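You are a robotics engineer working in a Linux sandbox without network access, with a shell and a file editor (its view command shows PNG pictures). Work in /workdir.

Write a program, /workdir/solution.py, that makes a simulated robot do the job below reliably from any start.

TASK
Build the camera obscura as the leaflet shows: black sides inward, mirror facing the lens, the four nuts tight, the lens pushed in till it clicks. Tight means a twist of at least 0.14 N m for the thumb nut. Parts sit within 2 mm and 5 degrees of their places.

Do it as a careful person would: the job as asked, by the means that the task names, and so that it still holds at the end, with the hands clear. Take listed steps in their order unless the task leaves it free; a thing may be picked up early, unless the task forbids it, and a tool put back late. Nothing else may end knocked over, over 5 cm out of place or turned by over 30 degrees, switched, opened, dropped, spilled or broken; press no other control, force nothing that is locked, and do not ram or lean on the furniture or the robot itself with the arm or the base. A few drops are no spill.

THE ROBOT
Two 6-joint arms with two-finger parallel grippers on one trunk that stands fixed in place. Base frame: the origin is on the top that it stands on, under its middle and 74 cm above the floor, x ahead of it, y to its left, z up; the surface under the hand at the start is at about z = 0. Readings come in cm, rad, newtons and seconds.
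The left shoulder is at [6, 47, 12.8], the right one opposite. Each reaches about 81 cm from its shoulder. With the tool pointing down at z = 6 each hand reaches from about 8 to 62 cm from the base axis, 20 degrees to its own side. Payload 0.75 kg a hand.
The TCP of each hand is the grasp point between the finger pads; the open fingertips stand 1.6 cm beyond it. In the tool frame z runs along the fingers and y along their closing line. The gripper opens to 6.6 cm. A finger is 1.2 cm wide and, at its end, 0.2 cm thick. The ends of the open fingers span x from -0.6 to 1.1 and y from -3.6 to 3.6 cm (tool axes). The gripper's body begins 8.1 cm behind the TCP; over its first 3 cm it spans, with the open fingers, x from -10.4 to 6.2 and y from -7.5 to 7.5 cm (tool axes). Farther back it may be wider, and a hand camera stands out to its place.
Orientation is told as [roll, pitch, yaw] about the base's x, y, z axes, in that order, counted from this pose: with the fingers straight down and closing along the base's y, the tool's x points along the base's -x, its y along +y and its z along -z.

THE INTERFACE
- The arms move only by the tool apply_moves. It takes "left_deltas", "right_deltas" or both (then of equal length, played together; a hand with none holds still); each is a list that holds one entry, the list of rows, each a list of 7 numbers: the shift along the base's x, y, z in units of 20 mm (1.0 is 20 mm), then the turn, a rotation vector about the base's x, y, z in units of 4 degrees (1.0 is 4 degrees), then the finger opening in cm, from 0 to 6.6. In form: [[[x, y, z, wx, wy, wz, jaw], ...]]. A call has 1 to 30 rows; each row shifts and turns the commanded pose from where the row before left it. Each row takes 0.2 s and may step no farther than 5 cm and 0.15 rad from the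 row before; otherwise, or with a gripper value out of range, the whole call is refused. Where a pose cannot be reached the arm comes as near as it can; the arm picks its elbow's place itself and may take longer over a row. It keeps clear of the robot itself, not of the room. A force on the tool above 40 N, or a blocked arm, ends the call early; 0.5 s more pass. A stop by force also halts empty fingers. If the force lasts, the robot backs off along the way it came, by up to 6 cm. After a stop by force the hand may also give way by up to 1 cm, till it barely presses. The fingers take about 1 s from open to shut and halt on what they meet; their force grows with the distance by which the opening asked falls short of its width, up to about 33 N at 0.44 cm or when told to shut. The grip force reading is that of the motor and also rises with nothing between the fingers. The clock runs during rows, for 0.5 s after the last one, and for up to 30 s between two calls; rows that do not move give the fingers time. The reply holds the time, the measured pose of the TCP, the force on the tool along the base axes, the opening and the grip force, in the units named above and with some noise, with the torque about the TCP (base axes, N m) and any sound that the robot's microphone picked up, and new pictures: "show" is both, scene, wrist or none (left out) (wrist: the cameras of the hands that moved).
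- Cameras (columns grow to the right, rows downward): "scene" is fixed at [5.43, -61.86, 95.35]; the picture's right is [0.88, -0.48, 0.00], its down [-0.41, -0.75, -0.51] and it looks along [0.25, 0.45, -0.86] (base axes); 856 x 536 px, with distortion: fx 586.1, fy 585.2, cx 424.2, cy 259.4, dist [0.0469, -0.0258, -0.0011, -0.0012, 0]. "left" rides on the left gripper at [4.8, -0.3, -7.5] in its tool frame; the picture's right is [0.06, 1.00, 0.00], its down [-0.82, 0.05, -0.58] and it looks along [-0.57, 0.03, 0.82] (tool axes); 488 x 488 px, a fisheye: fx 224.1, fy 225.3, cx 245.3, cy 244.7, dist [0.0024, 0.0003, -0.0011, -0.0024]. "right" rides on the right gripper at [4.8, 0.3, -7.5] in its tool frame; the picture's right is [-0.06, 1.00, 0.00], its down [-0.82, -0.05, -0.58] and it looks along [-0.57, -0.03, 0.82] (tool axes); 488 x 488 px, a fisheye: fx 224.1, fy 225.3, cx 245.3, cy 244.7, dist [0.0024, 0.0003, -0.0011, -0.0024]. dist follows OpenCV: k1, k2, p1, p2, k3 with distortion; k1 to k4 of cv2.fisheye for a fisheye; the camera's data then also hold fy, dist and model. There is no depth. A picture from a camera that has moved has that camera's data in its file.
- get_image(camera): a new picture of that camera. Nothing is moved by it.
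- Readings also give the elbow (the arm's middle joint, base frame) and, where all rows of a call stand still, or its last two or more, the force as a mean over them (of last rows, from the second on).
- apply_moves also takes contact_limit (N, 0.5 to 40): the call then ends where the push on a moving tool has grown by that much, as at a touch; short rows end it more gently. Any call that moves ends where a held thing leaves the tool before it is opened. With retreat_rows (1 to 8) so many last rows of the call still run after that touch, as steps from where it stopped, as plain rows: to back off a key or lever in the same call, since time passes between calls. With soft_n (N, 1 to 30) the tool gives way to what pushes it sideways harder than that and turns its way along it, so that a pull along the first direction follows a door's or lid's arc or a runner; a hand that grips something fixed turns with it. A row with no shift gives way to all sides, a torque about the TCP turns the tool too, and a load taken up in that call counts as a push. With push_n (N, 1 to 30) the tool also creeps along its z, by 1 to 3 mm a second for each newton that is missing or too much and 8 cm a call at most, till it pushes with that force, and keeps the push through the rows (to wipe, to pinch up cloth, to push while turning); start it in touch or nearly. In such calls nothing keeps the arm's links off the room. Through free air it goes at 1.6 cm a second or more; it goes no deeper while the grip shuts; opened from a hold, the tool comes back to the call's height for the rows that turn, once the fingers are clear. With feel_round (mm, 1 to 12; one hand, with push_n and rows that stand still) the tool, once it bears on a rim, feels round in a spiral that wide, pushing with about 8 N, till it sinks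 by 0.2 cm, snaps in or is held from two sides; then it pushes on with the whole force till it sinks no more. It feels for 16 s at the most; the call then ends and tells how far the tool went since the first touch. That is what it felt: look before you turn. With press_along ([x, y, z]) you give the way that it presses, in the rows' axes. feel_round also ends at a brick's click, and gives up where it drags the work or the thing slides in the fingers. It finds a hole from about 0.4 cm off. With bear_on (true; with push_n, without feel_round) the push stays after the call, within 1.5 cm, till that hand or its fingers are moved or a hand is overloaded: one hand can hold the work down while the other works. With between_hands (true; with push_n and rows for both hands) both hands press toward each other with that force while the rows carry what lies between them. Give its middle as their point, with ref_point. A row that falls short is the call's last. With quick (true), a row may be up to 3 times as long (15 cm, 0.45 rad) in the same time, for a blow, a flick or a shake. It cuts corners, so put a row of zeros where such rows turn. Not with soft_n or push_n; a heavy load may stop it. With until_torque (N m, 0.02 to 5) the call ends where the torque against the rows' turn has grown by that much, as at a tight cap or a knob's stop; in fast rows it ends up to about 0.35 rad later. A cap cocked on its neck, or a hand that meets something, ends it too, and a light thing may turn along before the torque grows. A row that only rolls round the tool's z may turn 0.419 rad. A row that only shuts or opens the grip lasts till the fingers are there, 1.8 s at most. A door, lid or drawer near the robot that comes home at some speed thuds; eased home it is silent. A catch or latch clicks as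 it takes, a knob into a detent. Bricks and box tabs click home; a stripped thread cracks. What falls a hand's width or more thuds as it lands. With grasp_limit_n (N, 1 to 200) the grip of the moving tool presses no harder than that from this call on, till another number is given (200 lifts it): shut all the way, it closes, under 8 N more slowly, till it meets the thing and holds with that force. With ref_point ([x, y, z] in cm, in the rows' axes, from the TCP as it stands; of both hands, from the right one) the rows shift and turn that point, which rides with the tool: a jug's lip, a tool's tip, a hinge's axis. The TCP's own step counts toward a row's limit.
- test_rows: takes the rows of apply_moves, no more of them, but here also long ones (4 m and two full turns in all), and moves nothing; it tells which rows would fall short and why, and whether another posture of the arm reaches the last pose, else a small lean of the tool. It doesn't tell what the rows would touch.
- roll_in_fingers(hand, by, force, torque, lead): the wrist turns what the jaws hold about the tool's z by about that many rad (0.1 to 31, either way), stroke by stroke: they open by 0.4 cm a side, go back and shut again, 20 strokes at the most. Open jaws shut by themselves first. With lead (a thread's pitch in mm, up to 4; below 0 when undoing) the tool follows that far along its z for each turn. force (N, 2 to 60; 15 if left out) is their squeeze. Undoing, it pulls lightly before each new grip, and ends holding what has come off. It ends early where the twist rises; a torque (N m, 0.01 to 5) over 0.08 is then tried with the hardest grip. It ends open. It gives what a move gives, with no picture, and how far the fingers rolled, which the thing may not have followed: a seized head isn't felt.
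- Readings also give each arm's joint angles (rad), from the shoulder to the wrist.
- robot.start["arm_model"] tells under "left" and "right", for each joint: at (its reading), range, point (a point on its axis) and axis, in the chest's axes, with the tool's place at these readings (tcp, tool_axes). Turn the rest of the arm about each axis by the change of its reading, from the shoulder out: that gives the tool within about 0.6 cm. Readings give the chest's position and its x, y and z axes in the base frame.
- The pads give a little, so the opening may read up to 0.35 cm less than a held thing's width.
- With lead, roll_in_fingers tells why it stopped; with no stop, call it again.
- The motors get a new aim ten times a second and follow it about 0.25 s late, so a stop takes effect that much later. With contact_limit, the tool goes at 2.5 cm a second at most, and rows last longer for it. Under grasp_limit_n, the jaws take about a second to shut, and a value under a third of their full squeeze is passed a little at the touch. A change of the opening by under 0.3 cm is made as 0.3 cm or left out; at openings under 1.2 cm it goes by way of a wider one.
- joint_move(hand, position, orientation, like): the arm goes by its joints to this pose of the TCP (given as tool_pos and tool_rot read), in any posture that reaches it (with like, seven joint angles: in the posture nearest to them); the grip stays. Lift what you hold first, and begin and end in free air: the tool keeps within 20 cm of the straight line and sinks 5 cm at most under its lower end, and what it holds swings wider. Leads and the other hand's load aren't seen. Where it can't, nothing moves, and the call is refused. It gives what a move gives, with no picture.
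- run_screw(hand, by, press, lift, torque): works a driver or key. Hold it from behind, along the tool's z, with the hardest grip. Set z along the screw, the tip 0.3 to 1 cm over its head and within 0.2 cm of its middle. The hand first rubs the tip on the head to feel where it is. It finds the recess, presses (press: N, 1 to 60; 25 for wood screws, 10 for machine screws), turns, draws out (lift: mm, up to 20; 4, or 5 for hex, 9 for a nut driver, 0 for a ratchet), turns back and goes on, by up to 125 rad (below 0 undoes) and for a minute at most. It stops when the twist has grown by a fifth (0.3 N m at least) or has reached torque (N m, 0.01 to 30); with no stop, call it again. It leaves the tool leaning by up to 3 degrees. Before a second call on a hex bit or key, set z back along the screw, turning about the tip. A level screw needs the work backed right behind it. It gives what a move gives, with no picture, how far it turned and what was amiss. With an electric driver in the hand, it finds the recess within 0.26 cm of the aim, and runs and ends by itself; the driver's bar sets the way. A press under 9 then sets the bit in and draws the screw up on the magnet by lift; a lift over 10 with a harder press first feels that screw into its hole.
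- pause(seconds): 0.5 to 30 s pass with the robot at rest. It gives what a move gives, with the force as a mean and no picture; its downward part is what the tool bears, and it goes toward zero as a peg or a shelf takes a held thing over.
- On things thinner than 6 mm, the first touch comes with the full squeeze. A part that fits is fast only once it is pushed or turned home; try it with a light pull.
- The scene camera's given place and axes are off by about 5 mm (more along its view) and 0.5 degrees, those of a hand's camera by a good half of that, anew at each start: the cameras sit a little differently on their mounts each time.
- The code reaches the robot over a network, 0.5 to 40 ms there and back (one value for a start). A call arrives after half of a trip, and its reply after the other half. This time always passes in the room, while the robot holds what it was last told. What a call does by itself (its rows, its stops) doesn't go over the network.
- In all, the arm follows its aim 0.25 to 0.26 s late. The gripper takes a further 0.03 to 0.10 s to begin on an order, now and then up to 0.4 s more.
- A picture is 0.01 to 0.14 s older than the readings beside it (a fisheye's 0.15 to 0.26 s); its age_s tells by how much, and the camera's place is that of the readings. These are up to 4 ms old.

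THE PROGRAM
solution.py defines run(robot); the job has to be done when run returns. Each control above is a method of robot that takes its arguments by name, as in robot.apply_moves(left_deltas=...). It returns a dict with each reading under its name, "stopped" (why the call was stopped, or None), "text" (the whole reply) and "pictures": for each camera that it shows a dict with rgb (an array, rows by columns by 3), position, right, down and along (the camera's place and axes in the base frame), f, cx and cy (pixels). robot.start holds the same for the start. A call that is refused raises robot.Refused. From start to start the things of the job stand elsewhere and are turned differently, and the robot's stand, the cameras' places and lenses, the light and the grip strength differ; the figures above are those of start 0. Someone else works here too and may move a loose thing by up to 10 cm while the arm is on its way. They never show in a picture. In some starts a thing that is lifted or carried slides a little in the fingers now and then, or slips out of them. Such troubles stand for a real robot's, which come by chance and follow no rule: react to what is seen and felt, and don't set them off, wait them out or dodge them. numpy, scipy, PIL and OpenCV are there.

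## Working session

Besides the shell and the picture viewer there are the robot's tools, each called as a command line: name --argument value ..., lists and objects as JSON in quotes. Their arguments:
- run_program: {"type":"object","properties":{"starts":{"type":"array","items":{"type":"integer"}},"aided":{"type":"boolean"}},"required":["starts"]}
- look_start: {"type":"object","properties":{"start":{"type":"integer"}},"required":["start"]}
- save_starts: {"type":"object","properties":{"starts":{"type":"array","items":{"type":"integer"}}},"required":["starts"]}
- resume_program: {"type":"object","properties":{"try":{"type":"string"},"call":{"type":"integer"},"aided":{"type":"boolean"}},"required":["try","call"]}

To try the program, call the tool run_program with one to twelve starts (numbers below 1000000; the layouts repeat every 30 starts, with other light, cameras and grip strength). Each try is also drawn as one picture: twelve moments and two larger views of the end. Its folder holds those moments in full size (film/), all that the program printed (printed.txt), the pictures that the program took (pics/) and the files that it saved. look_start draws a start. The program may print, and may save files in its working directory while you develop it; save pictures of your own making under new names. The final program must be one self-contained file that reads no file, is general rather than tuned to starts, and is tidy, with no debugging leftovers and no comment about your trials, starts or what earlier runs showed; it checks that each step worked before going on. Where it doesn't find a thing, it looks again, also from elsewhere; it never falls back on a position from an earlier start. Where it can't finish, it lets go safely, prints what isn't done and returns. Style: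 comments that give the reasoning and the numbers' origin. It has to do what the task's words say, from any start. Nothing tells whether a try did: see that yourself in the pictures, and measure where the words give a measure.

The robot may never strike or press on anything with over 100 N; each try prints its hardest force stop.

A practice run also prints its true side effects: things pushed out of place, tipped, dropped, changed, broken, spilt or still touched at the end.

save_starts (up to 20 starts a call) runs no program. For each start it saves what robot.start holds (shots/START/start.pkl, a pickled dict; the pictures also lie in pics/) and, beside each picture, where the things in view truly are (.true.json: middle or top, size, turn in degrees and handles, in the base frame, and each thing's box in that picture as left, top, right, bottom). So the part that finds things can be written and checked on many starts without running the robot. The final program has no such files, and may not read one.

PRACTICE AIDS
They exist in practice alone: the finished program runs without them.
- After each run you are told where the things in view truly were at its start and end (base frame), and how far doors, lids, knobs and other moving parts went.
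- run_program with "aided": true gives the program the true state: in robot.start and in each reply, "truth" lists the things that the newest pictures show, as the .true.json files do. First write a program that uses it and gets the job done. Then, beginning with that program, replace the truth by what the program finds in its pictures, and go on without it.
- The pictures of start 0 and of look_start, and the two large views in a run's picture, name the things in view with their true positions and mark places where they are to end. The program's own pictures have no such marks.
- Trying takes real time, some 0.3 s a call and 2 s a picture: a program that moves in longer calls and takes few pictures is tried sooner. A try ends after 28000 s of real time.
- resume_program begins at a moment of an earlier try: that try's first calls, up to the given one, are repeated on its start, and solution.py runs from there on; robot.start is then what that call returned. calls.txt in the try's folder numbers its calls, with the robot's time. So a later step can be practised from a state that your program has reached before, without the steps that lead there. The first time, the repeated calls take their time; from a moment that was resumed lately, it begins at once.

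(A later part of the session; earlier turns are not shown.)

```bash
cd /workdir; for d in runs/06[234]_start*; do n=$(grep -c "^push" $d/log.txt 2>/dev/null); if [ "$n" -gt 0 ]; then echo "== $d"; grep "^push\|heard\|^lens " $d/log.txt | grep -v thud | tail -12 | cut -c1-175; fi; done | head -150
```

```text
== runs/062_start39
lens l 35 False  7.64 7.13 7.04 6.93 6.94 7.11 h 7.11 #397
lens l 24 True  7.97 7.31 6.79 seen 6.80 h 0.03 #416
push 6 h 0.17 [-0.    0.12  0.61 -0.14 -1.83  0.22] dq [  9.87  23.92   3.2  -14.42   7.66  -1.28] [10.6, 6.8, 1.5] [-0.03, 0.03, -0.1] [0.3, -1.2, 30.9] {'name': 'camera base
heard: snap #1006
push 10 h 0.01 [-0.    0.28  0.83 -0.67 -1.39 -0.82] dq [ 23.76  16.08  12.29 -33.87  12.75  -7.31] [20.0, 12.7, 3.4] [-0.02, 0.06, -0.19] [-0.2, -1.3, 29.8] {'name': 'camera 
lens r 65 True  0.65 seen 0.73 p6 0.17 -12 p10 0.01 -23 h 0.04 #1010
== runs/062_start45
lens l 2 True  7.20 6.35 seen 6.39 h 0.08 #436
lens r 14 False  0.98 0.71 h 0.71 #948
lens r 33 False  1.23 1.22 1.23 h 1.23 #965
lens r 32 False  1.16 1.16 1.14 h 1.14 #976
push 6 h 0.47 [ 0.    2.72  1.66  0.39 11.75 -1.15] dq [-16.42  10.25  10.29 -11.11   5.57  -3.06] [-4.0, -0.4, -0.1] [0.18, 0.03, 0.11] [3.9, -5.7, 27.5] {'name': 'camera bas
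push 10 h 0.44 [ 0.    2.3   1.03  0.4  11.62 -0.55] dq [-38.58  17.01  11.74 -20.58  10.41  -4.62] [-12.7, 17.0, 8.5] [-0.15, 0.04, -0.12] [3.3, -4.5, 27.5] {'name': 'camera 
push 14 h 0.40 [ 0.    2.02  0.85  0.2  11.34 -0.2 ] dq [-52.14  20.94   9.88 -28.02  14.25  -0.65] [-17.3, 20.3, 7.8] [-0.09, 0.16, 0.0] [3.4, -4.8, 27.5] {'name': 'camera ba
push 18 h 0.38 [ 0.    1.97  0.95  0.2  11.34 -0.2 ] dq [-64.31  21.4   11.41 -40.07  17.23  -0.81] [-18.9, 7.3, 4.2] [0.23, 0.26, 0.08] [3.8, -4.7, 27.5] {'name': 'camera bas
push 22 h 0.37 [ 0.    1.81  0.99  0.1  11.23 -0.17] dq [-76.43  21.09  13.28 -50.81  18.81   0.56] [-21.6, 6.7, 1.1] [0.36, 0.36, 0.08] [3.9, -5.8, 26.9] {'name': 'camera bas
heard: snap #997
push 26 h -0.22 [ 0.    0.09 -2.29 -0.63 10.1  -0.04] dq [-84.39  18.66  -0.52 -48.17  22.91   4.42] [-22.0, 7.5, 0.2] [0.16, 0.19, 0.1] [4.3, -7.8, 24.5] {'name': 'camera bas
lens r 35 True  1.16 0.81 seen 0.95 p6 0.47 -4 p10 0.44 -18 p14 0.40 -24 p18 0.38 -20 p22 0.37 -23 p26 -0.22 -23 h -0.14 #1001
== runs/062_start48
push 22 h 0.42 [ 0.    0.55  6.45  0.87 -1.1  -0.19] dq [61.43  3.83  9.42 24.57 32.02 -6.67] [-23.3, -1.6, -2.0] [-0.1, 0.45, -0.23] [1.9, 3.2, 32.1] {'name': 'camera base', 
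push 26 h 0.33 [ 0.    1.13  7.12  0.98 -1.16 -0.16] dq [70.5   6.7   8.45 31.68 36.91 -9.93] [-29.5, -2.5, -0.5] [-0.1, 0.37, -0.09] [2.2, 2.8, 31.9] {'name': 'camera base', 
push 30 h 0.24 [ 0.    1.74  7.57  1.03 -1.5  -0.37] dq [83.24  7.14  5.69 26.98 38.72 -2.22] [-29.4, -0.3, -0.7] [-0.03, 0.46, -0.11] [-1.1, -2.7, 25.5] {'name': 'camera base
push 34 h -0.02 [ 0.    3.49  8.8   1.72 -2.27 -0.57] dq [95.37  5.56  6.79 31.38 28.02 -8.42] [-30.9, 4.8, -1.6] [-0.14, 0.38, -0.32] [-0.2, -2.8, 25.3] {'name': 'camera base
lens l 41 False  0.74 seen 0.63 p6 0.52 -8 p10 0.51 -13 p14 0.49 -16 p18 0.47 -22 p22 0.42 -22 p26 0.33 -28 p30 0.24 -29 p34 -0.02 -31 h -0.01 #1076
push 6 h 0.43 [ 0.    1.94  4.1   0.69 -1.22  0.51] dq [11.36  1.99  3.62  0.49 11.3   0.59] [-3.1, -6.4, -5.1] [0.01, 0.26, -0.19] [-0.1, 1.7, 28.8] {'name': 'camera base', '
push 10 h 0.07 [ 0.    2.2   4.29  0.61 -1.37  0.62] dq [24.63  2.48  4.45  2.8  13.8   7.44] [-12.5, -2.9, -0.8] [0.04, -0.1, 0.21] [0.4, 1.4, 28.4] {'name': 'camera base', '
push 14 h 0.05 [ 0.    2.22  4.24  0.79 -1.39  0.26] dq [44.92  2.43  5.04  8.46 14.24  7.14] [-19.4, -0.7, -1.0] [0.09, -0.01, 0.25] [0.9, 0.6, 28.0] {'name': 'camera base', 
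push 18 h 0.04 [ 0.    2.2   4.23  0.88 -1.33  0.1 ] dq [54.18  4.34  4.99 12.16 22.41  3.75] [-22.6, -0.8, -0.9] [0.03, 0.01, 0.17] [0.5, 0.0, 28.3] {'name': 'camera base', '
heard: snap #1096
push 22 h -0.50 [ 0.    4.48  4.85  1.13 -1.77  0.52] dq [50.65  5.85  2.15 13.21 29.04  2.17] [-20.3, 2.2, -3.7] [0.05, 0.27, -0.13] [1.8, 2.8, 27.6] {'name': 'camera base', 
lens l 45 True  0.83 seen 0.85 p6 0.43 -2 p10 0.07 -12 p14 0.05 -19 p18 0.04 -22 p22 -0.50 -20 h -0.45 #1100
== runs/062_start50
lens l 26 True  7.43 6.73 seen 6.72 h 0.05 #375
push 6 h 0.10 [ 0.   -0.48 -0.07  0.98  0.75  1.92] dq [12.24 18.47  1.95  2.68  8.85 -2.33] [8.3, 2.9, 1.9] [-0.08, 0.12, 0.06] [-0.3, -2.0, 28.9] {'name': 'camera base', 'ce
push 10 h 0.04 [ 0.    0.22 -1.32  1.18  0.67  1.23] dq [35.3   7.83 21.11  5.76  5.67 -8.03] [20.9, 4.5, 5.6] [-0.06, 0.13, 0.08] [0.1, -1.7, 28.1] {'name': 'camera base', 'c
push 14 h 0.01 [ 0.    0.3  -1.27  1.11  0.86  0.97] dq [47.59 12.19 16.32  8.22 17.46 -6.82] [22.8, 2.8, 3.2] [-0.06, -0.09, -0.06] [-1.0, -0.3, 28.8] {'name': 'camera base',
heard: snap #909
push 18 h -0.10 [ 0.    0.04 -0.7   1.11  0.64  0.72] dq [58.7  14.29 14.77  8.4  22.53 -7.54] [20.9, -1.6, 2.6] [0.05, -0.31, -0.4] [-0.8, -1.1, 27.9] {'name': 'camera base',
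lens r 52 True  1.04 0.82 seen 0.79 p6 0.10 -8 p10 0.04 -20 p14 0.01 -22 p18 -0.10 -21 h -0.09 #913
== runs/062_start51
lens l 31 True  7.60 7.01 6.62 seen 6.63 h 0.29 #370
push 6 h 0.74 [ 0.    0.29  1.74  1.04 -3.47  0.97] dq [  6.31 -16.96 -11.26  18.55   0.08  -4.89] [-3.5, -8.9, -9.3] [-0.28, -0.04, -0.14] [1.8, -0.2, 28.1] {'name': 'camera 
push 10 h 0.60 [ 0.    0.19  2.82  1.2  -3.63  0.79] dq [  9.48 -17.67 -12.82  22.84  -1.45  -8.51] [-0.6, -8.3, -9.6] [-0.29, 0.03, 0.17] [1.3, -0.1, 28.3] {'name': 'camera b
push 14 h 0.36 [ 0.    0.58  4.61  0.87 -4.    0.95] dq [ 10.66 -16.35 -16.15  19.8    0.72   2.65] [-1.6, -10.0, -9.7] [-0.23, 0.09, 0.21] [0.8, 1.0, 30.7] {'name': 'camera b
push 18 h -0.00 [ 0.    1.31  7.07  0.79 -4.5   0.94] dq [ 11.77 -14.39 -19.19  14.06   1.44  10.46] [-3.4, -15.1, -8.8] [-0.35, -0.05, 0.06] [0.4, 4.1, 35.8] {'name': 'camera
heard: snap #907
push 22 h -0.17 [ 0.    1.19  7.25  1.06 -4.23  0.51] dq [ 16.1  -10.65 -26.05  32.01   0.12  -8.18] [-4.9, -26.6, -7.5] [-0.16, 0.11, -0.1] [0.0, 6.1, 35.5] {'name': 'camera 
lens r 48 True  0.74 seen 0.81 p6 0.74 -9 p10 0.60 -8 p14 0.36 -10 p18 -0.00 -15 p22 -0.17 -27 h -0.04 #911
== runs/062_start58
lens l 15 True  7.20 6.56 seen 6.55 h 0.02 #414
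push 6 h 0.13 [-0.    0.08  1.23  0.81 -0.46  0.15] dq [14.65 -4.52 -0.23 11.91  7.97 -8.43] [-1.1, -6.3, -4.1] [-0.06, -0.06, -0.15] [1.5, -1.5, 23.3] {'name': 'camera base',
push 10 h 0.02 [-0.   -0.65  1.08  0.5  -0.25  0.24] dq [38.64 -5.16 -7.22 19.98  9.07  2.19] [5.4, -10.7, -3.1] [-0.15, -0.02, -0.01] [1.9, -1.5, 24.0] {'name': 'camera base'
push 14 h 0.01 [-0.   -1.37  0.81  0.56 -0.25  0.05] dq [54.19 -9.08 -7.24 25.57 12.87  0.27] [8.5, -14.3, -4.2] [-0.12, 0.09, 0.0] [0.3, 0.3, 25.5] {'name': 'camera base', 'c
push 18 h -0.04 [-0.   -1.76  1.16  0.7  -0.27 -0.01] dq [ 67.32 -12.2   -4.59  34.17  15.48  -5.6 ] [12.4, -14.0, -3.7] [-0.24, -0.09, 0.0] [0.8, 0.0, 27.7] {'name': 'camera 
heard: snap #961
push 22 h -0.21 [-0.   -2.01  1.78  0.53 -0.43  0.08] dq [ 79.32 -14.69  -4.66  37.21  20.1   -1.42] [16.4, -12.9, -6.3] [-0.34, -0.25, -0.11] [-1.3, 1.9, 30.0] {'name': 'came
lens r 51 True  0.75 seen 0.76 p6 0.13 -4 p10 0.02 -12 p14 0.01 -16 p18 -0.04 -19 p22 -0.21 -21 h -0.01 #965
== runs/063_start62
lens l 26 True  7.44 6.71 seen 6.83/7.01 h 0.04 #400
push 6 h 0.19 [-0.   -0.02  1.72 -1.6  -2.04 -0.92] dq [-13.26  17.79   3.79  -6.21   9.82   3.  ] [10.6, -1.5, 2.0] [0.03, 0.07, -0.06] [0.4, 2.9, 26.9] {'name': 'camera base
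push 10 h 0.15 [-0.   -0.18  0.86 -1.86 -2.23 -0.2 ] dq [-34.86  14.8   11.93 -10.53   9.24   5.98] [17.1, 1.6, 3.7] [0.06, 0.01, -0.01] [0.2, 1.0, 26.9] {'name': 'camera base
heard: snap #954
push 14 h 0.03 [-0.   -0.26  1.27 -1.85 -2.58  0.09] dq [-45.77  15.96   9.63 -10.11  13.56   4.74] [19.5, 3.2, 4.4] [0.08, -0.24, 0.05] [-0.7, 1.7, 27.8] {'name': 'camera bas
lens l 48 True  0.71 seen 0.72/0.72 p6 0.19 -9 p10 0.15 -17 p14 0.03 -19 h 0.06 #958
== runs/063_start65
lens l 0 True  7.51 6.84 seen 6.87/6.80 h 0.03 #463
push 6 h 0.59 [-0.   -0.03  2.63 -1.46  0.83 -0.63] dq [ -9.66  -0.76  -1.81 -15.99   8.59   9.22] [1.3, 2.4, -6.2] [0.25, -0.16, 0.26] [0.7, 4.8, 30.9] {'name': 'camera base'
push 10 h 0.22 [-0.   -0.88  3.52 -1.47  0.61 -0.91] dq [-11.52  -1.12  -3.31 -21.13   9.01   8.04] [1.1, 4.7, -8.3] [0.04, -0.04, -0.04] [2.3, 6.5, 31.5] {'name': 'camera bas
push 14 h 0.01 [-0.   -0.63  3.42 -1.31  0.61 -0.87] dq [-23.55  -1.82  -7.9  -29.82  11.89   2.33] [-1.0, 14.9, -5.9] [0.17, -0.12, 0.03] [1.3, 4.4, 32.1] {'name': 'camera ba
heard: snap #1079
push 18 h -0.15 [-0.   -0.69  3.27 -1.59  0.73 -0.63] dq [-30.35  -2.91  -7.9  -41.04  15.33  10.62] [2.4, 18.2, -7.4] [0.13, 0.06, 0.04] [2.5, 7.0, 34.5] {'name': 'camera bas
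lens l 44 True  0.97 0.56 seen 0.77/0.77 p6 0.59 -3 p10 0.22 -5 p14 0.01 -14 p18 -0.15 -18 h -0.09 #1083
== runs/063_start66
lens r 50 False  0.90 0.34 seen 0.25/0.25 p6 -0.08 -12 p10 -0.18 -25 p14 -0.21 -32 p18 -0.26 -35 p22 -0.29 -3 h -0.25 #1340
push 6 h 0.46 [ 0.    1.82  5.34 -1.66  0.32 -0.81] dq [ -5.5  -19.36 -12.55  29.98 -11.46 -21.86] [-2.8, -16.2, -3.9] [-0.18, -0.14, -0.02] [-0.8, 4.2, 26.8] {'name': 'camera
push 10 h 0.43 [ 0.    1.6   6.76 -1.73  0.36 -0.48] dq [ -2.96 -19.15 -15.32  34.63 -23.27 -16.22] [-5.0, -23.3, -5.1] [-0.16, -0.11, -0.05] [-0.8, 5.4, 29.8] {'name': 'camer
push 14 h 0.25 [ 0.    1.59  8.48 -2.01 -0.03 -0.07] dq [ -2.96 -20.99 -16.56  31.06 -26.12  -1.54] [-3.3, -23.7, -2.4] [-0.38, 0.03, 0.43] [-0.3, 6.0, 30.2] {'name': 'camera 
push 18 h -0.02 [ 0.    2.05 12.56 -1.95 -0.62 -0.3 ] dq [ -2.95 -15.34 -21.51  31.41 -26.77  -4.56] [-4.7, -29.2, 0.8] [-0.36, 0.14, 0.47] [-0.8, 6.4, 30.9] {'name': 'camera 
push 22 h -1.27 [ 0.    4.36 26.37 -1.62 -3.29 -0.81] dq [ -2.49 -10.16  -8.62   7.19  -9.64   0.39] [-2.3, -9.3, -2.4] [-0.29, 0.09, 0.31] [-0.7, 4.7, 30.8] {'name': 'camera 
lens r 48 False  0.61 seen 0.53/0.53 p6 0.46 -16 p10 0.43 -24 p14 0.25 -24 p18 -0.02 -30 p22 -1.27 -10 h -1.38 #1376
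push 6 h 0.32 [ 0.   -0.74 -0.54  0.92  3.45 -2.25] dq [ 7.09 26.52 10.67  2.93  5.52  0.48] [-1.5, -12.8, 3.3] [0.3, 0.0, 0.03] [1.1, -1.5, 0.8] {'name': 'camera base', 'cent
push 10 h 0.14 [ 0.   -0.44 -2.89  1.2   3.27 -2.22] dq [12.48 20.34 24.59 12.47  6.09  1.41] [0.6, -28.8, 10.7] [0.22, 0.02, -0.01] [1.2, -1.1, -0.1] {'name': 'camera base', 
heard: snap #1428
push 14 h -0.17 [ 0.   -0.11 -2.45  1.16  2.88 -2.14] dq [16.74 25.84 25.75 15.46  6.38  3.07] [-4.1, -22.7, 10.0] [-0.24, -0.02, 0.13] [0.8, -0.4, 1.0] {'name': 'camera base'
lens l 35 True  0.70 seen 0.67/0.67 p6 0.32 -13 p10 0.14 -28 p14 -0.17 -23 h -0.14 #1429
== runs/063_start71
lens l 1 True  7.66 7.18 6.80 seen 6.81/6.85 h 0.00 #352
push 6 h 0.42 [ 0.   -0.52  2.71  0.14  1.92 -0.24] dq [13.52 -6.32 -6.12 17.71  9.35 -7.  ] [-4.2, 4.2, -8.3] [0.1, 0.11, -0.06] [3.5, 7.7, 32.3] {'name': 'camera base', 'cen
push 10 h -0.01 [ 0.   -0.61  4.25 -0.    1.56  0.  ] dq [ 15.82 -11.07  -3.93  18.47  11.67  -4.56] [-7.1, 8.6, -7.4] [-0.01, -0.04, 0.01] [5.0, 5.8, 32.2] {'name': 'camera b
push 14 h -0.22 [ 0.   -1.05  5.02 -0.34  1.43  0.13] dq [ 31.76 -13.97  -7.17  22.42  11.4    7.49] [-14.2, 6.8, -6.2] [0.15, 0.04, 0.27] [4.2, 4.6, 31.0] {'name': 'camera ba
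heard: snap #910
push 18 h -0.41 [ 0.   -1.7   5.66 -0.07  1.53 -0.2 ] dq [ 39.98 -16.86  -6.43  33.    16.35  -5.83] [-19.1, 12.1, -7.3] [0.21, -0.05, 0.28] [3.9, 3.5, 31.5] {'name': 'camera 
lens l 45 True  0.94 0.49 seen 0.57/0.57 p6 0.42 -6 p10 -0.01 -10 p14 -0.22 -16 p18 -0.41 -22 h -0.29 #914
== runs/063_start73
lens l 14 True  7.14 6.53 seen 6.63/6.65 h 0.08 #383
push 6 h 0.21 [ 0.    0.13  0.04  0.49 -2.01 -0.75] dq [-8.1  16.45  4.53  9.84 10.36 -1.83] [-1.7, 6.0, 0.0] [0.02, 0.19, 0.24] [0.2, -10.1, 30.6] {'name': 'camera base', 'ce
push 10 h 0.07 [ 0.   -0.2   0.02  0.34 -2.05 -0.54] dq [-24.87  14.89  12.89   8.33  10.51   1.98] [-10.8, 6.2, 1.7] [0.04, -0.16, 0.05] [0.7, -10.3, 29.6] {'name': 'camera b
heard: snap #843
push 14 h -0.06 [ 0.    0.05 -0.13  0.38 -2.12 -0.35] dq [-34.19  14.21  14.88  13.46  15.1    1.21] [-14.2, 7.1, 0.6] [-0.02, 0.07, 0.11] [-0.2, -9.3, 28.5] {'name': 'camera 
lens r 62 True  0.63 seen 0.63/0.63 p6 0.21 -3 p10 0.07 -12 p14 -0.06 -15 h -0.02 #847
== runs/063_start82
lens l 0 True  7.36 6.70 seen 6.64/6.70 h -0.01 #434
push 6 h 0.39 [ 0.    0.12  1.4   2.28  1.81 -1.35] dq [-13.72 -19.83 -13.05  -8.04 -14.04  10.41] [-5.1, -2.8, -10.1] [-0.17, 0.13, 0.03] [2.3, -0.8, 28.4] {'name': 'camera b
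push 10 h 0.13 [ 0.    0.64  2.89  2.4   1.34 -1.42] dq [-24.02 -16.66 -18.13   2.69 -14.87  -6.2 ] [-6.8, -6.1, -10.3] [-0.13, 0.14, -0.01] [1.0, 1.3, 28.7] {'name': 'camera 
push 14 h -0.05 [ 0.    1.67  3.98  2.62  1.43 -1.42] dq [-32.51 -13.84 -21.58  -8.3  -25.38   0.26] [-10.8, -12.3, -7.1] [-0.43, 0.27, 0.06] [2.8, -0.9, 31.3] {'name': 'camer
heard: snap #904
push 18 h -0.22 [ 0.    2.52  5.17  2.7   1.12 -1.88] dq [-45.08 -11.26 -24.05  13.95 -30.97 -35.14] [-16.0, -16.6, -8.1] [-0.21, 0.42, -0.12] [3.2, 1.4, 28.7] {'name': 'camer
lens r 36 True  0.98 0.49 seen 0.56/0.56 p6 0.39 -6 p10 0.13 -9 p14 -0.05 -16 p18 -0.22 -23 h -0.07 #908
== runs/063_start83
push 6 h -0.10 [-0.    2.1   1.66  0.44 -1.16  0.34] dq [5.84 4.83 4.38 0.9  8.52 0.68] [1.5, 1.6, -0.3] [-0.03, -0.22, -0.11] [0.2, -2.0, 28.0] {'name': 'camera base', 'centr
push 10 h -0.74 [-0.    3.75  1.08  0.62 -1.55  0.41] dq [24.48  2.63  4.9   7.25  2.94  8.28] [10.8, -1.1, 2.2] [-0.09, 0.12, 0.24] [1.0, -2.9, 28.9] {'name': 'camera base', 
push 14 h -0.88 [-0.    2.2  -0.42  0.69 -1.35 -0.22] dq [45.79  0.99  8.35 14.25  8.09  7.65] [14.4, -5.6, -0.7] [-0.09, -0.08, 0.17] [-0.2, -1.6, 28.2] {'name': 'camera base
lens r 54 False  0.84 seen 0.72/0.72 p6 -0.10 -0 p10 -0.74 -10 p14 -0.88 -15 h -0.79 #1781
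push 6 h -0.66 [-0.    7.56  1.99  1.79 -1.51  0.51] dq [ 3.25  5.75 -6.03  2.64  9.5   3.62] [4.1, 3.8, -1.5] [-0.02, -0.24, -0.14] [-0.9, 1.5, 23.4] {'name': 'camera base', 
push 10 h -1.04 [-0.    7.17  1.04  2.16 -1.75 -0.16] dq [30.62  1.41 -1.63  8.62  3.86  4.4 ] [14.7, -1.2, -0.4] [-0.02, 0.09, 0.25] [-0.6, 0.5, 24.6] {'name': 'camera base',
lens r 55 False  0.50 seen 0.52/0.52 p6 -0.66 -1 p10 -1.04 -13 h -0.96 #1807
push 6 h -0.45 [-0.    5.32  4.54  2.1  -1.71  0.62] dq [ 2.37  5.53  2.49  4.47  6.81 -7.44] [2.7, 3.0, 0.3] [-0.04, -0.13, -0.07] [0.1, -5.2, 18.9] {'name': 'camera base', '
push 10 h -1.03 [-0.    5.    4.    2.32 -1.87  0.35] dq [23.73  2.47  8.46 13.01  2.34 -6.85] [10.4, -5.3, 1.0] [0.01, 0.19, 0.16] [-0.4, -4.6, 18.7] {'name': 'camera base', 
lens r 54 False  0.62 seen 0.60/0.60 p6 -0.45 -1 p10 -1.03 -12 h -0.99 #1832
push 6 h -0.83 [-0.   -2.9   4.73  0.16 -0.29  1.31] dq [-1.07  4.4   7.37  2.69  6.02 -2.42] [0.3, 0.3, -0.7] [0.0, -0.23, -0.13] [0.1, -10.9, 20.6] {'name': 'camera base', '
lens r 54 False  0.53 seen 0.51/0.51 p6 -0.83 -0 h -0.88 #1858
== runs/064_start67
push 4 h 0.82 [-0.   -0.82 -0.4   0.56 -0.17 -0.18] [-4.99 -1.65 -6.19] [-1.46 -9.46 21.04] [([19.9, -5.4, 5.5], 37.0, 0), ([13.8, -10.1, 5.7], -52.0, 89)]
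lens r 33 False  0.81 seen 0.80/0.80 p4 0.82 -5 h 0.91 #415
push 4 h 0.48 [-0.   -0.03 -0.69  0.51  1.14 -0.58] [-3.87 -4.61 -3.98] [ 3.05 -2.88 16.31] [([19.9, -5.4, 5.5], 37.0, 0), ([13.7, -10.0, 5.6], -53.0, 90)]
push 8 h -0.83 [-0.    0.12  4.38 -0.45 -0.67  0.38] [-2.69 -1.21  0.31] [ 2.46 -4.47 15.42] [([19.9, -5.4, 5.5], 37.0, 0), ([13.7, -10.0, 5.6], -53.0, 91)]
push 12 h -1.89 [-0.   -2.23  6.77 -0.15 -1.06 -0.08] [-2.89 -4.08  1.22] [ 1.54 -4.02 15.41] [([19.9, -5.4, 5.5], 37.0, 0), ([13.7, -10.0, 5.6], -53.0, 91)]
lens r 51 False  0.77 seen 0.66/0.66 p4 0.48 -4 shove p8 -0.83 -3 p12 -1.89 -3 h 1.49 #488
push 4 h 0.67 [-0.   -0.37 -0.26  0.07  0.45 -0.27] [-4.61 -4.42 -4.09] [ 4.1   1.08 20.59] [([19.9, -5.4, 5.5], 37.0, 0), ([13.8, -10.0, 5.6], -53.0, 90)]
push 8 h -0.92 [-0.   -2.25  1.96  0.   -0.3  -0.69] [-1.91 -3.69 -0.59] [ 4.34  0.91 21.09] [([19.9, -5.4, 5.5], 37.0, 0), ([13.7, -10.0, 5.6], -53.0, 90)]
lens r 46 False  0.73 seen 0.76/0.76 p4 0.67 -5 shove p8 -0.92 -2 h 1.75 #554
push 4 h 0.72 [-0.    0.34  0.18  0.65 -0.21 -0.33] [-9.09 -2.83 -3.1 ] [ 1.15 -4.96 19.9 ] [([19.9, -5.4, 5.5], 37.0, 0), ([13.7, -9.8, 5.7], -53.0, 89)]
push 8 h -0.93 [-0.   -1.86  3.95 -0.37 -0.66 -0.28] [-0.98 -2.64 -0.9 ] [ 2.22 -2.67 18.5 ] [([19.9, -5.4, 5.5], 37.0, 0), ([13.7, -9.9, 5.6], -53.0, 91)]
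lens r 30 False  0.81 seen 0.73/0.73 p4 0.72 -9 shove p8 -0.93 -1 h 1.67 #621
```

```bash
cd /workdir; grep "^push\|^lens " runs/063_start83/log.txt | head -34 | cut -c1-150; grep "^push\|^lens " runs/063_start66/log.txt | head -24 | cut -c1-150; cat dev/stub_main.py | head -40; cat dev/build.py; cat dev/t37.py
```

```text
lens l 16 True  7.31 6.72 seen 6.62/6.54 h -0.04 #420
push 6 h 0.24 [ 0.    4.82  4.91  1.12 -1.77  0.26] dq [17.74 15.97 -1.    0.89  9.29  1.64] [9.8, 2.0, -0.3] [-0.04, -0.08, -0.06] [0.9, -3.3, 26.1] 
push 10 h 0.24 [ 0.    5.51  4.41  1.12 -2.1  -0.63] dq [40.66 17.83  1.16 -4.9   7.65  4.48] [15.3, -2.2, 2.1] [-0.07, -0.17, -0.07] [-0.3, -2.8, 27.
push 14 h 0.22 [ 0.    5.45  4.43  1.17 -2.17 -0.72] dq [52.12 18.33  1.62 -3.52 11.6   3.64] [17.3, -4.6, 1.4] [-0.06, -0.2, -0.06] [0.8, -2.4, 27.3]
push 18 h 0.20 [ 0.    5.5   4.49  1.12 -2.23 -0.72] dq [64.1  18.61  2.79 -1.34 14.91  4.91] [21.1, -4.0, 1.5] [0.0, -0.15, -0.09] [0.6, -2.9, 28.0] 
push 22 h 0.13 [ 0.    5.56  4.88  1.1  -2.26 -0.72] dq [75.29 20.92  1.49  0.83 19.4   5.87] [21.8, -4.3, 1.2] [-0.05, -0.44, -0.28] [-0.1, -1.6, 27.
push 26 h 0.11 [ 0.    5.58  5.07  1.13 -2.39 -0.76] dq [87.96 20.18  4.33  2.96 20.75  5.21] [21.7, -6.9, 0.9] [-0.05, -0.35, -0.21] [-0.7, -1.6, 27.
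push 30 h 0.05 [ 0.    5.52  6.05  1.16 -2.77 -0.87] dq [100.38  19.57   6.18   2.35  19.     4.71] [22.8, -9.0, 2.1] [-0.07, -0.43, -0.19] [1.2, -1.8
push 34 h -0.01 [ 0.    5.66  6.83  1.09 -2.98 -0.97] dq [113.14  20.65   5.32   2.4   20.26   6.85] [28.2, -7.1, 1.0] [-0.14, -0.46, -0.21] [-0.1, -2
lens r 69 False  0.75 seen 0.75/0.75 p6 0.24 -9 p10 0.24 -15 p14 0.22 -18 p18 0.20 -21 p22 0.13 -22 p26 0.11 -23 p30 0.05 -25 p34 -0.01 -29 h 0.00 #99
push 6 h 0.23 [-0.    7.53  0.26  1.05 -1.42  0.04] dq [21.26 15.95 -2.46 -2.32  9.27  6.6 ] [8.1, 0.0, -0.3] [-0.05, -0.25, -0.16] [0.0, -7.2, 29.6] 
push 10 h 0.23 [ 0.    7.62  0.27  0.96 -1.61 -0.39] dq [39.41 20.02  1.34 -4.49  8.31  8.23] [14.2, -1.4, 2.4] [-0.03, -0.15, -0.07] [-0.1, -7.6, 28.
push 14 h 0.23 [ 0.    7.74  0.26  1.07 -1.74 -0.8 ] dq [52.23 21.02 -2.54 -7.52 13.05  8.22] [23.5, -0.3, 2.4] [-0.01, 0.07, 0.17] [-1.0, -7.1, 27.1]
push 18 h 0.21 [-0.    7.93  0.25  1.07 -1.73 -0.8 ] dq [63.82 22.23 -2.72 -5.97 17.15  9.05] [25.5, -0.6, 1.8] [-0.06, -0.14, 0.04] [-0.6, -6.7, 25.6
push 22 h 0.20 [ 0.    7.91  0.38  1.16 -1.8  -0.84] dq [75.68 22.56 -0.94 -4.67 19.69  7.22] [21.0, -7.8, 1.6] [0.0, -0.2, -0.11] [0.3, -6.8, 26.5] {
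push 26 h 0.13 [ 0.    8.76  1.52  1.17 -2.2  -0.83] dq [87.73 23.35 -2.9  -5.14 17.51  9.61] [21.0, -6.6, 0.7] [-0.06, -0.4, -0.31] [-0.9, -4.6, 26.8
push 30 h 0.09 [ 0.    9.08  2.25  1.18 -2.46 -0.73] dq [100.61  22.24   1.33  -2.94  14.92   9.18] [22.3, -9.1, 1.2] [-0.07, -0.44, -0.29] [0.0, -5.7
push 34 h 0.04 [ 0.    8.99  2.66  1.33 -2.62 -0.98] dq [112.82  23.28   0.22  -4.67  17.66   6.68] [22.2, -11.5, 2.7] [-0.06, -0.38, -0.26] [-1.0, -4
lens r 74 False  0.57 seen 0.57/0.57 p6 0.23 -8 p10 0.23 -14 p14 0.23 -22 p18 0.21 -24 p22 0.20 -22 p26 0.13 -22 p30 0.09 -24 p34 0.04 -25 h 0.06 #102
push 6 h 0.31 [-0.    4.05  3.49  1.08 -2.01  0.28] dq [15.01 14.95 -0.37 -1.62  7.7  -1.64] [8.9, 2.9, 0.1] [-0.05, -0.13, -0.1] [-0.2, -9.5, 26.4] {
push 10 h 0.30 [ 0.    5.33  3.55  1.06 -2.35 -0.67] dq [40.51 17.69 -0.12 -8.32  3.18  2.43] [15.1, -2.0, 2.4] [-0.02, 0.04, 0.11] [-0.2, -8.6, 25.8]
push 14 h 0.30 [-0.    5.4   3.49  0.97 -2.38 -0.66] dq [52.24 18.05  0.73 -7.21  6.4   4.43] [19.1, -3.0, 2.9] [-0.02, 0.08, 0.2] [-0.4, -8.4, 25.5] 
push 18 h 0.29 [-0.    5.5   3.41  1.19 -2.35 -0.7 ] dq [63.83 18.99  1.76 -4.73 10.33  0.63] [18.9, -6.8, 1.6] [-0.06, -0.2, -0.11] [-0.4, -7.9, 25.4
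push 22 h 0.25 [-0.    5.84  3.54  0.91 -2.46 -0.67] dq [75.58 19.62  0.51 -5.19 12.88  7.37] [21.5, -7.1, 2.6] [-0.07, -0.28, -0.19] [-0.4, -6.5, 26.
push 26 h 0.21 [-0.    6.31  3.67  0.93 -2.63 -0.72] dq [87.96 19.2   0.78 -5.28 13.95  8.6 ] [26.8, -2.5, 2.5] [-0.05, -0.12, 0.0] [-0.6, -6.4, 26.0]
push 30 h 0.15 [-0.    7.35  4.18  1.2  -2.8  -0.65] dq [100.01  20.17   0.24  -2.14  14.14   5.9 ] [21.8, -9.6, 0.9] [-0.02, -0.41, -0.25] [-0.9, -5.
push 34 h 0.10 [ 0.    7.82  4.44  1.24 -3.06 -0.68] dq [112.52  18.79   2.16  -2.04  13.27   6.1 ] [24.2, -8.9, 0.2] [-0.07, -0.32, -0.23] [-1.1, -5.
lens r 76 False  0.81 seen 0.89/0.89 p6 0.31 -7 p10 0.30 -15 p14 0.30 -19 p18 0.29 -20 p22 0.25 -23 p26 0.21 -26 p30 0.15 -24 p34 0.10 -26 h 0.15 #105
push 6 h 0.38 [ 0.    5.73  2.36  0.52 -1.39 -0.23] dq [20.75 16.46 -7.74 -4.89 11.75  7.22] [6.4, 0.5, -0.3] [-0.02, -0.23, -0.26] [-0.5, -6.2, 29.5]
push 10 h 0.37 [ 0.    5.8   2.41  0.47 -1.57 -0.44] dq [39.13 20.51  0.51 -4.16  7.86  6.69] [10.6, -6.1, 2.9] [0.01, -0.15, -0.04] [-0.3, -7.1, 30.3
push 14 h 0.38 [ 0.    5.94  2.36  0.51 -1.65 -0.76] dq [51.88 21.25 -2.42 -7.37 12.09  8.01] [14.6, -4.5, 1.9] [-0.03, -0.24, -0.22] [0.0, -6.1, 29.0
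push 18 h 0.37 [ 0.    6.09  2.46  0.56 -1.74 -0.68] dq [63.19 21.17  0.02 -5.29 13.71  7.12] [24.6, -3.6, 1.6] [-0.06, -0.13, 0.11] [0.3, -6.0, 30.3]
push 22 h 0.33 [ 0.    6.62  2.56  0.57 -1.83 -0.7 ] dq [74.72 22.25 -1.72 -4.93 16.79  9.06] [17.8, -8.2, 0.7] [-0.1, -0.41, -0.25] [-0.3, -4.0, 30.2
push 26 h 0.31 [ 0.    6.88  2.73  0.55 -1.91 -0.61] dq [87.04 21.83  1.24 -2.46 17.56  9.41] [22.4, -9.8, 1.9] [-0.18, -0.32, -0.14] [-0.7, -6.0, 29.
lens l 0 True  7.22 6.68 seen 6.69/6.71 h -0.01 #398
push 6 h 0.66 [ 0.   -0.23  1.08 -1.79 -0.37 -1.24] dq [ -7.4  -22.63 -15.41  19.05  -8.44 -13.  ] [-2.5, -4.5, -10.8] [-0.37, 0.07, 0.24] [1.6, 1.5, 
push 10 h 0.50 [ 0.    0.27  2.55 -2.11 -0.66 -1.01] dq [ -9.84 -19.69 -21.67  24.5   -9.53  -9.24] [-4.0, -9.3, -11.9] [-0.36, -0.01, 0.19] [0.8, 3.4
push 14 h 0.25 [ 0.    0.3   4.33 -2.25 -1.17 -1.07] dq [-11.61 -18.01 -27.32  24.97  -7.75  -6.58] [-5.0, -12.2, -11.9] [-0.21, 0.08, 0.15] [2.1, 6.0
push 18 h 0.33 [ 0.   -0.07  3.7  -2.38 -0.99 -0.93] dq [ 0.   23.23  6.5   0.    0.    0.  ] [0.6, 1.5, -5.1] [-0.05, -0.01, 0.0] [-1.2, 1.2, -0.5] {
lens r 41 False  0.83 seen 0.80/0.80 p6 0.66 -5 p10 0.50 -10 p14 0.25 -13 p18 0.33 2 h 0.32 #929
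push 6 h -0.15 [ 0.   -0.95  4.26 -0.86 -1.48  0.56] dq [ -5.8  -21.01 -17.37  20.78  -9.08 -14.12] [-4.1, -9.2, -10.4] [-0.25, 0.04, 0.04] [2.9, 1.4,
push 10 h -0.29 [ 0.   -1.22  5.35 -1.05 -1.77  0.65] dq [ -7.08 -23.23 -18.48  21.38  -9.49  -7.4 ] [-5.4, -10.5, -11.3] [-0.32, -0.01, 0.06] [1.8, 3
push 14 h -0.44 [ 0.   -1.38  6.3  -1.15 -1.87  0.32] dq [ -9.86 -21.85 -22.33  32.37  -8.09 -18.09] [-6.5, -16.4, -11.1] [-0.31, 0.04, 0.09] [0.8, 4.
push 18 h -0.53 [ 0.   -1.13  7.18 -1.32 -2.07  0.48] dq [-11.37 -19.74 -29.99  31.03  -9.89  -8.09] [-9.4, -28.3, -6.6] [-0.21, -0.24, -0.16] [1.1, 4
push 22 h -0.66 [ 0.   -2.24  7.86 -0.93 -2.24 -0.38] dq [ 0.   22.46  6.5   0.    0.    0.  ] [0.6, -0.1, -3.2] [-0.04, 0.01, -0.11] [-1.0, 1.6, -0.4
lens r 50 False  0.68 seen -0.13/-0.13 p6 -0.15 -10 p10 -0.29 -11 p14 -0.44 -17 p18 -0.53 -30 p22 -0.66 0 h -0.64 #955
push 6 h 0.28 [ 0.    2.36  5.9  -1.06 -0.65 -0.29] dq [ -4.02 -21.71 -15.17  12.51  -6.07  -0.22] [-1.3, -15.1, -2.7] [-0.16, 0.1, 0.08] [-0.2, 1.6, 
push 10 h 0.29 [ 0.    2.31  6.17 -1.13 -0.41 -0.32] dq [ -4.51 -20.48 -18.87  31.28 -10.19 -12.48] [-4.9, -18.6, -6.2] [-0.24, -0.02, -0.11] [-0.3, 2
push 14 h 0.23 [ 0.    2.34  6.85 -1.11 -0.47 -0.6 ] dq [ -6.79 -21.04 -20.31  40.55  -9.18 -21.9 ] [-5.3, -24.5, -5.3] [-0.18, 0.15, 0.13] [0.0, 4.3,
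push 18 h 0.17 [ 0.    2.92  7.23 -0.96 -0.59 -0.57] dq [ 0.   21.83  6.5   0.    0.    0.  ] [-1.0, -0.6, -0.9] [0.01, -0.12, -0.16] [1.3, -1.2, 1.9]
lens r 52 False  0.57 seen 0.52/0.52 p6 0.28 -15 p10 0.29 -19 p14 0.23 -25 p18 0.17 -1 h 0.16 #984
push 6 h 0.09 [ 0.    0.79 12.21 -0.13 -1.34  0.11] dq [ -1.23 -20.99  -4.49  -0.39  -4.06   4.18] [-0.3, -0.6, -5.3] [-0.01, 0.01, 0.07] [-2.8, 3.4, 
push 10 h -0.02 [ 0.    1.12 13.48 -0.43 -1.26  0.35] dq [  0.92 -10.01 -22.43  11.06  -8.09   8.81] [-5.2, -25.6, -1.6] [-0.14, 0.19, 0.06] [-1.1, 3.
push 14 h -0.05 [ 0.    1.18 13.4  -0.5  -0.94  0.3 ] dq [  0.38  -8.96 -25.07  30.66  -6.6   -4.36] [-5.5, -30.2, 0.4] [-0.2, 0.11, 0.21] [-1.8, 3.3,
push 18 h -0.10 [ 0.    1.31 13.75 -0.35 -0.95  0.13] dq [ -1.07  -9.89 -27.94  36.05  -6.95  -8.72] [-7.8, -35.9, -1.4] [-0.42, 0.09, -0.03] [-2.9, 6
push 22 h -0.16 [ 0.    0.86 14.27 -0.32 -1.03 -0.14] dq [ -2.57  -9.96 -31.99  38.81  -4.63 -10.11] [-7.8, -36.8, -1.2] [-0.28, 0.21, 0.13] [-1.9, 4.
push 26 h -0.42 [ 0.    1.66 17.23 -0.29 -1.62 -0.13] dq [ -4.1   -9.88 -32.41  33.21  -5.65  -2.46] [-8.0, -37.0, -0.6] [-0.38, 0.1, 0.14] [-2.4, 4.3
push 30 h -1.48 [ 0.    3.2  29.85  0.12 -3.49 -0.41] dq [ -2.15  -5.64 -17.28  16.37  -3.21  -0.09] [-2.4, -23.0, 1.7] [-0.25, 0.12, 0.2] [-2.6, 4.9,
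import os; os.environ['OPENBLAS_NUM_THREADS']='1'
import sys; sys.path.insert(0,'/workdir/dev')
from harness import *
from j_job import *
class J(Job,Debug): pass
@quiet
def run(robot):
    job=J(Counting(robot))
    try:
        job.build(); say('BUILT',job.reply['clock'])
    except (Stuck,Trouble,robot.Refused) as reason:
        print(traceback.format_exc()); save(job,'fail'); say('STOPPED',reason,len(job.open_seats),job.reply['clock'])
    job.rest()
"""src/*.py -> solution.py (self-contained)"""
import glob,re,sys
head=open('/workdir/src/header.txt').read()
parts=[]
for f in sorted(glob.glob('/workdir/src/[a-z]_*.py')):
    lines=[l for l in open(f).read().split('\n') if not re.match(r'from [a-z]_\w+ import \*',l) and not l.rstrip().endswith('# dev')]
    parts.append('\n'.join(lines).strip('\n'))
text=head+'\n\n\n'.join(parts)+'\n'
text=re.sub(r'\n{4,}','\n\n\n',text)
open(sys.argv[1] if len(sys.argv)>1 else '/workdir/solution.py','w').write(text)
compile(text,'solution','exec')
print(len(text.split('\n')),'lines; suspicious:',[l.strip()[:90] for l in text.split('\n') if re.search(r'self\.(rig\.)?(say|keep|tell|show|record|check|truth|log|told|tried)\b|\bdev\b|\.log\b(?!\()',l)])
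from harness import *
from j_job import *
from multiprocessing import Pool
class J(Job,Debug):
    def say(s,*a): s.said+=' '.join(map(str,a))+' '
    def tried(s,text,best):
        s.said+='\n   '+text+(' '+' '.join(s.told[-1:]) if not best else '')
        if best: s.plan_told=s.told
SURVEYS={}
for f in sorted(glob.glob('/workdir/runs/0[5-9]*/survey.pkl')): SURVEYS[int(f.split('start')[1].split('/')[0])%30]=f
def get(n):
    job=load(SURVEYS[n],None,J); job.robot=type('R',(),dict(n=0))(); job.said=''; job.plan_told=['NONE']
    job.built=[job.base]
    if not any(t.name=='crock' for t in job.things):
        import json
        c=[t for f in glob.glob('/workdir/shots/%d/pics/*.true.json'%n) for t in (lambda d:d['things'] if isinstance(d,dict) else d)(json.load(open(f))) if 'crock' in t['name'] or 'pencil' in t['name']]
        if c: job.things.append(Thing(CORNER,shift(y=min(79,c[0]['centre'][1]+11)),'crock'))
        else: job.said+='(no crock)'
    for a in job.arms: a.q=HOME.copy(); a.gap=OPEN
    return job
def one(n):
    job=get(n); t0=time.time()
    job.choose_site()
    return '%d (%.0f %.0f %.0f) %.0fs %s\n     %s'%(n,*job.base.T[:2,3],yaw_of(job.base.T)/DEG,time.time()-t0,job.said,' '.join(job.plan_told))
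if __name__=='__main__':
    with Pool(2) as p:
        for s in p.imap(one,[int(a) for a in sys.argv[1:]] or sorted(SURVEYS)): print(s,flush=True)
```

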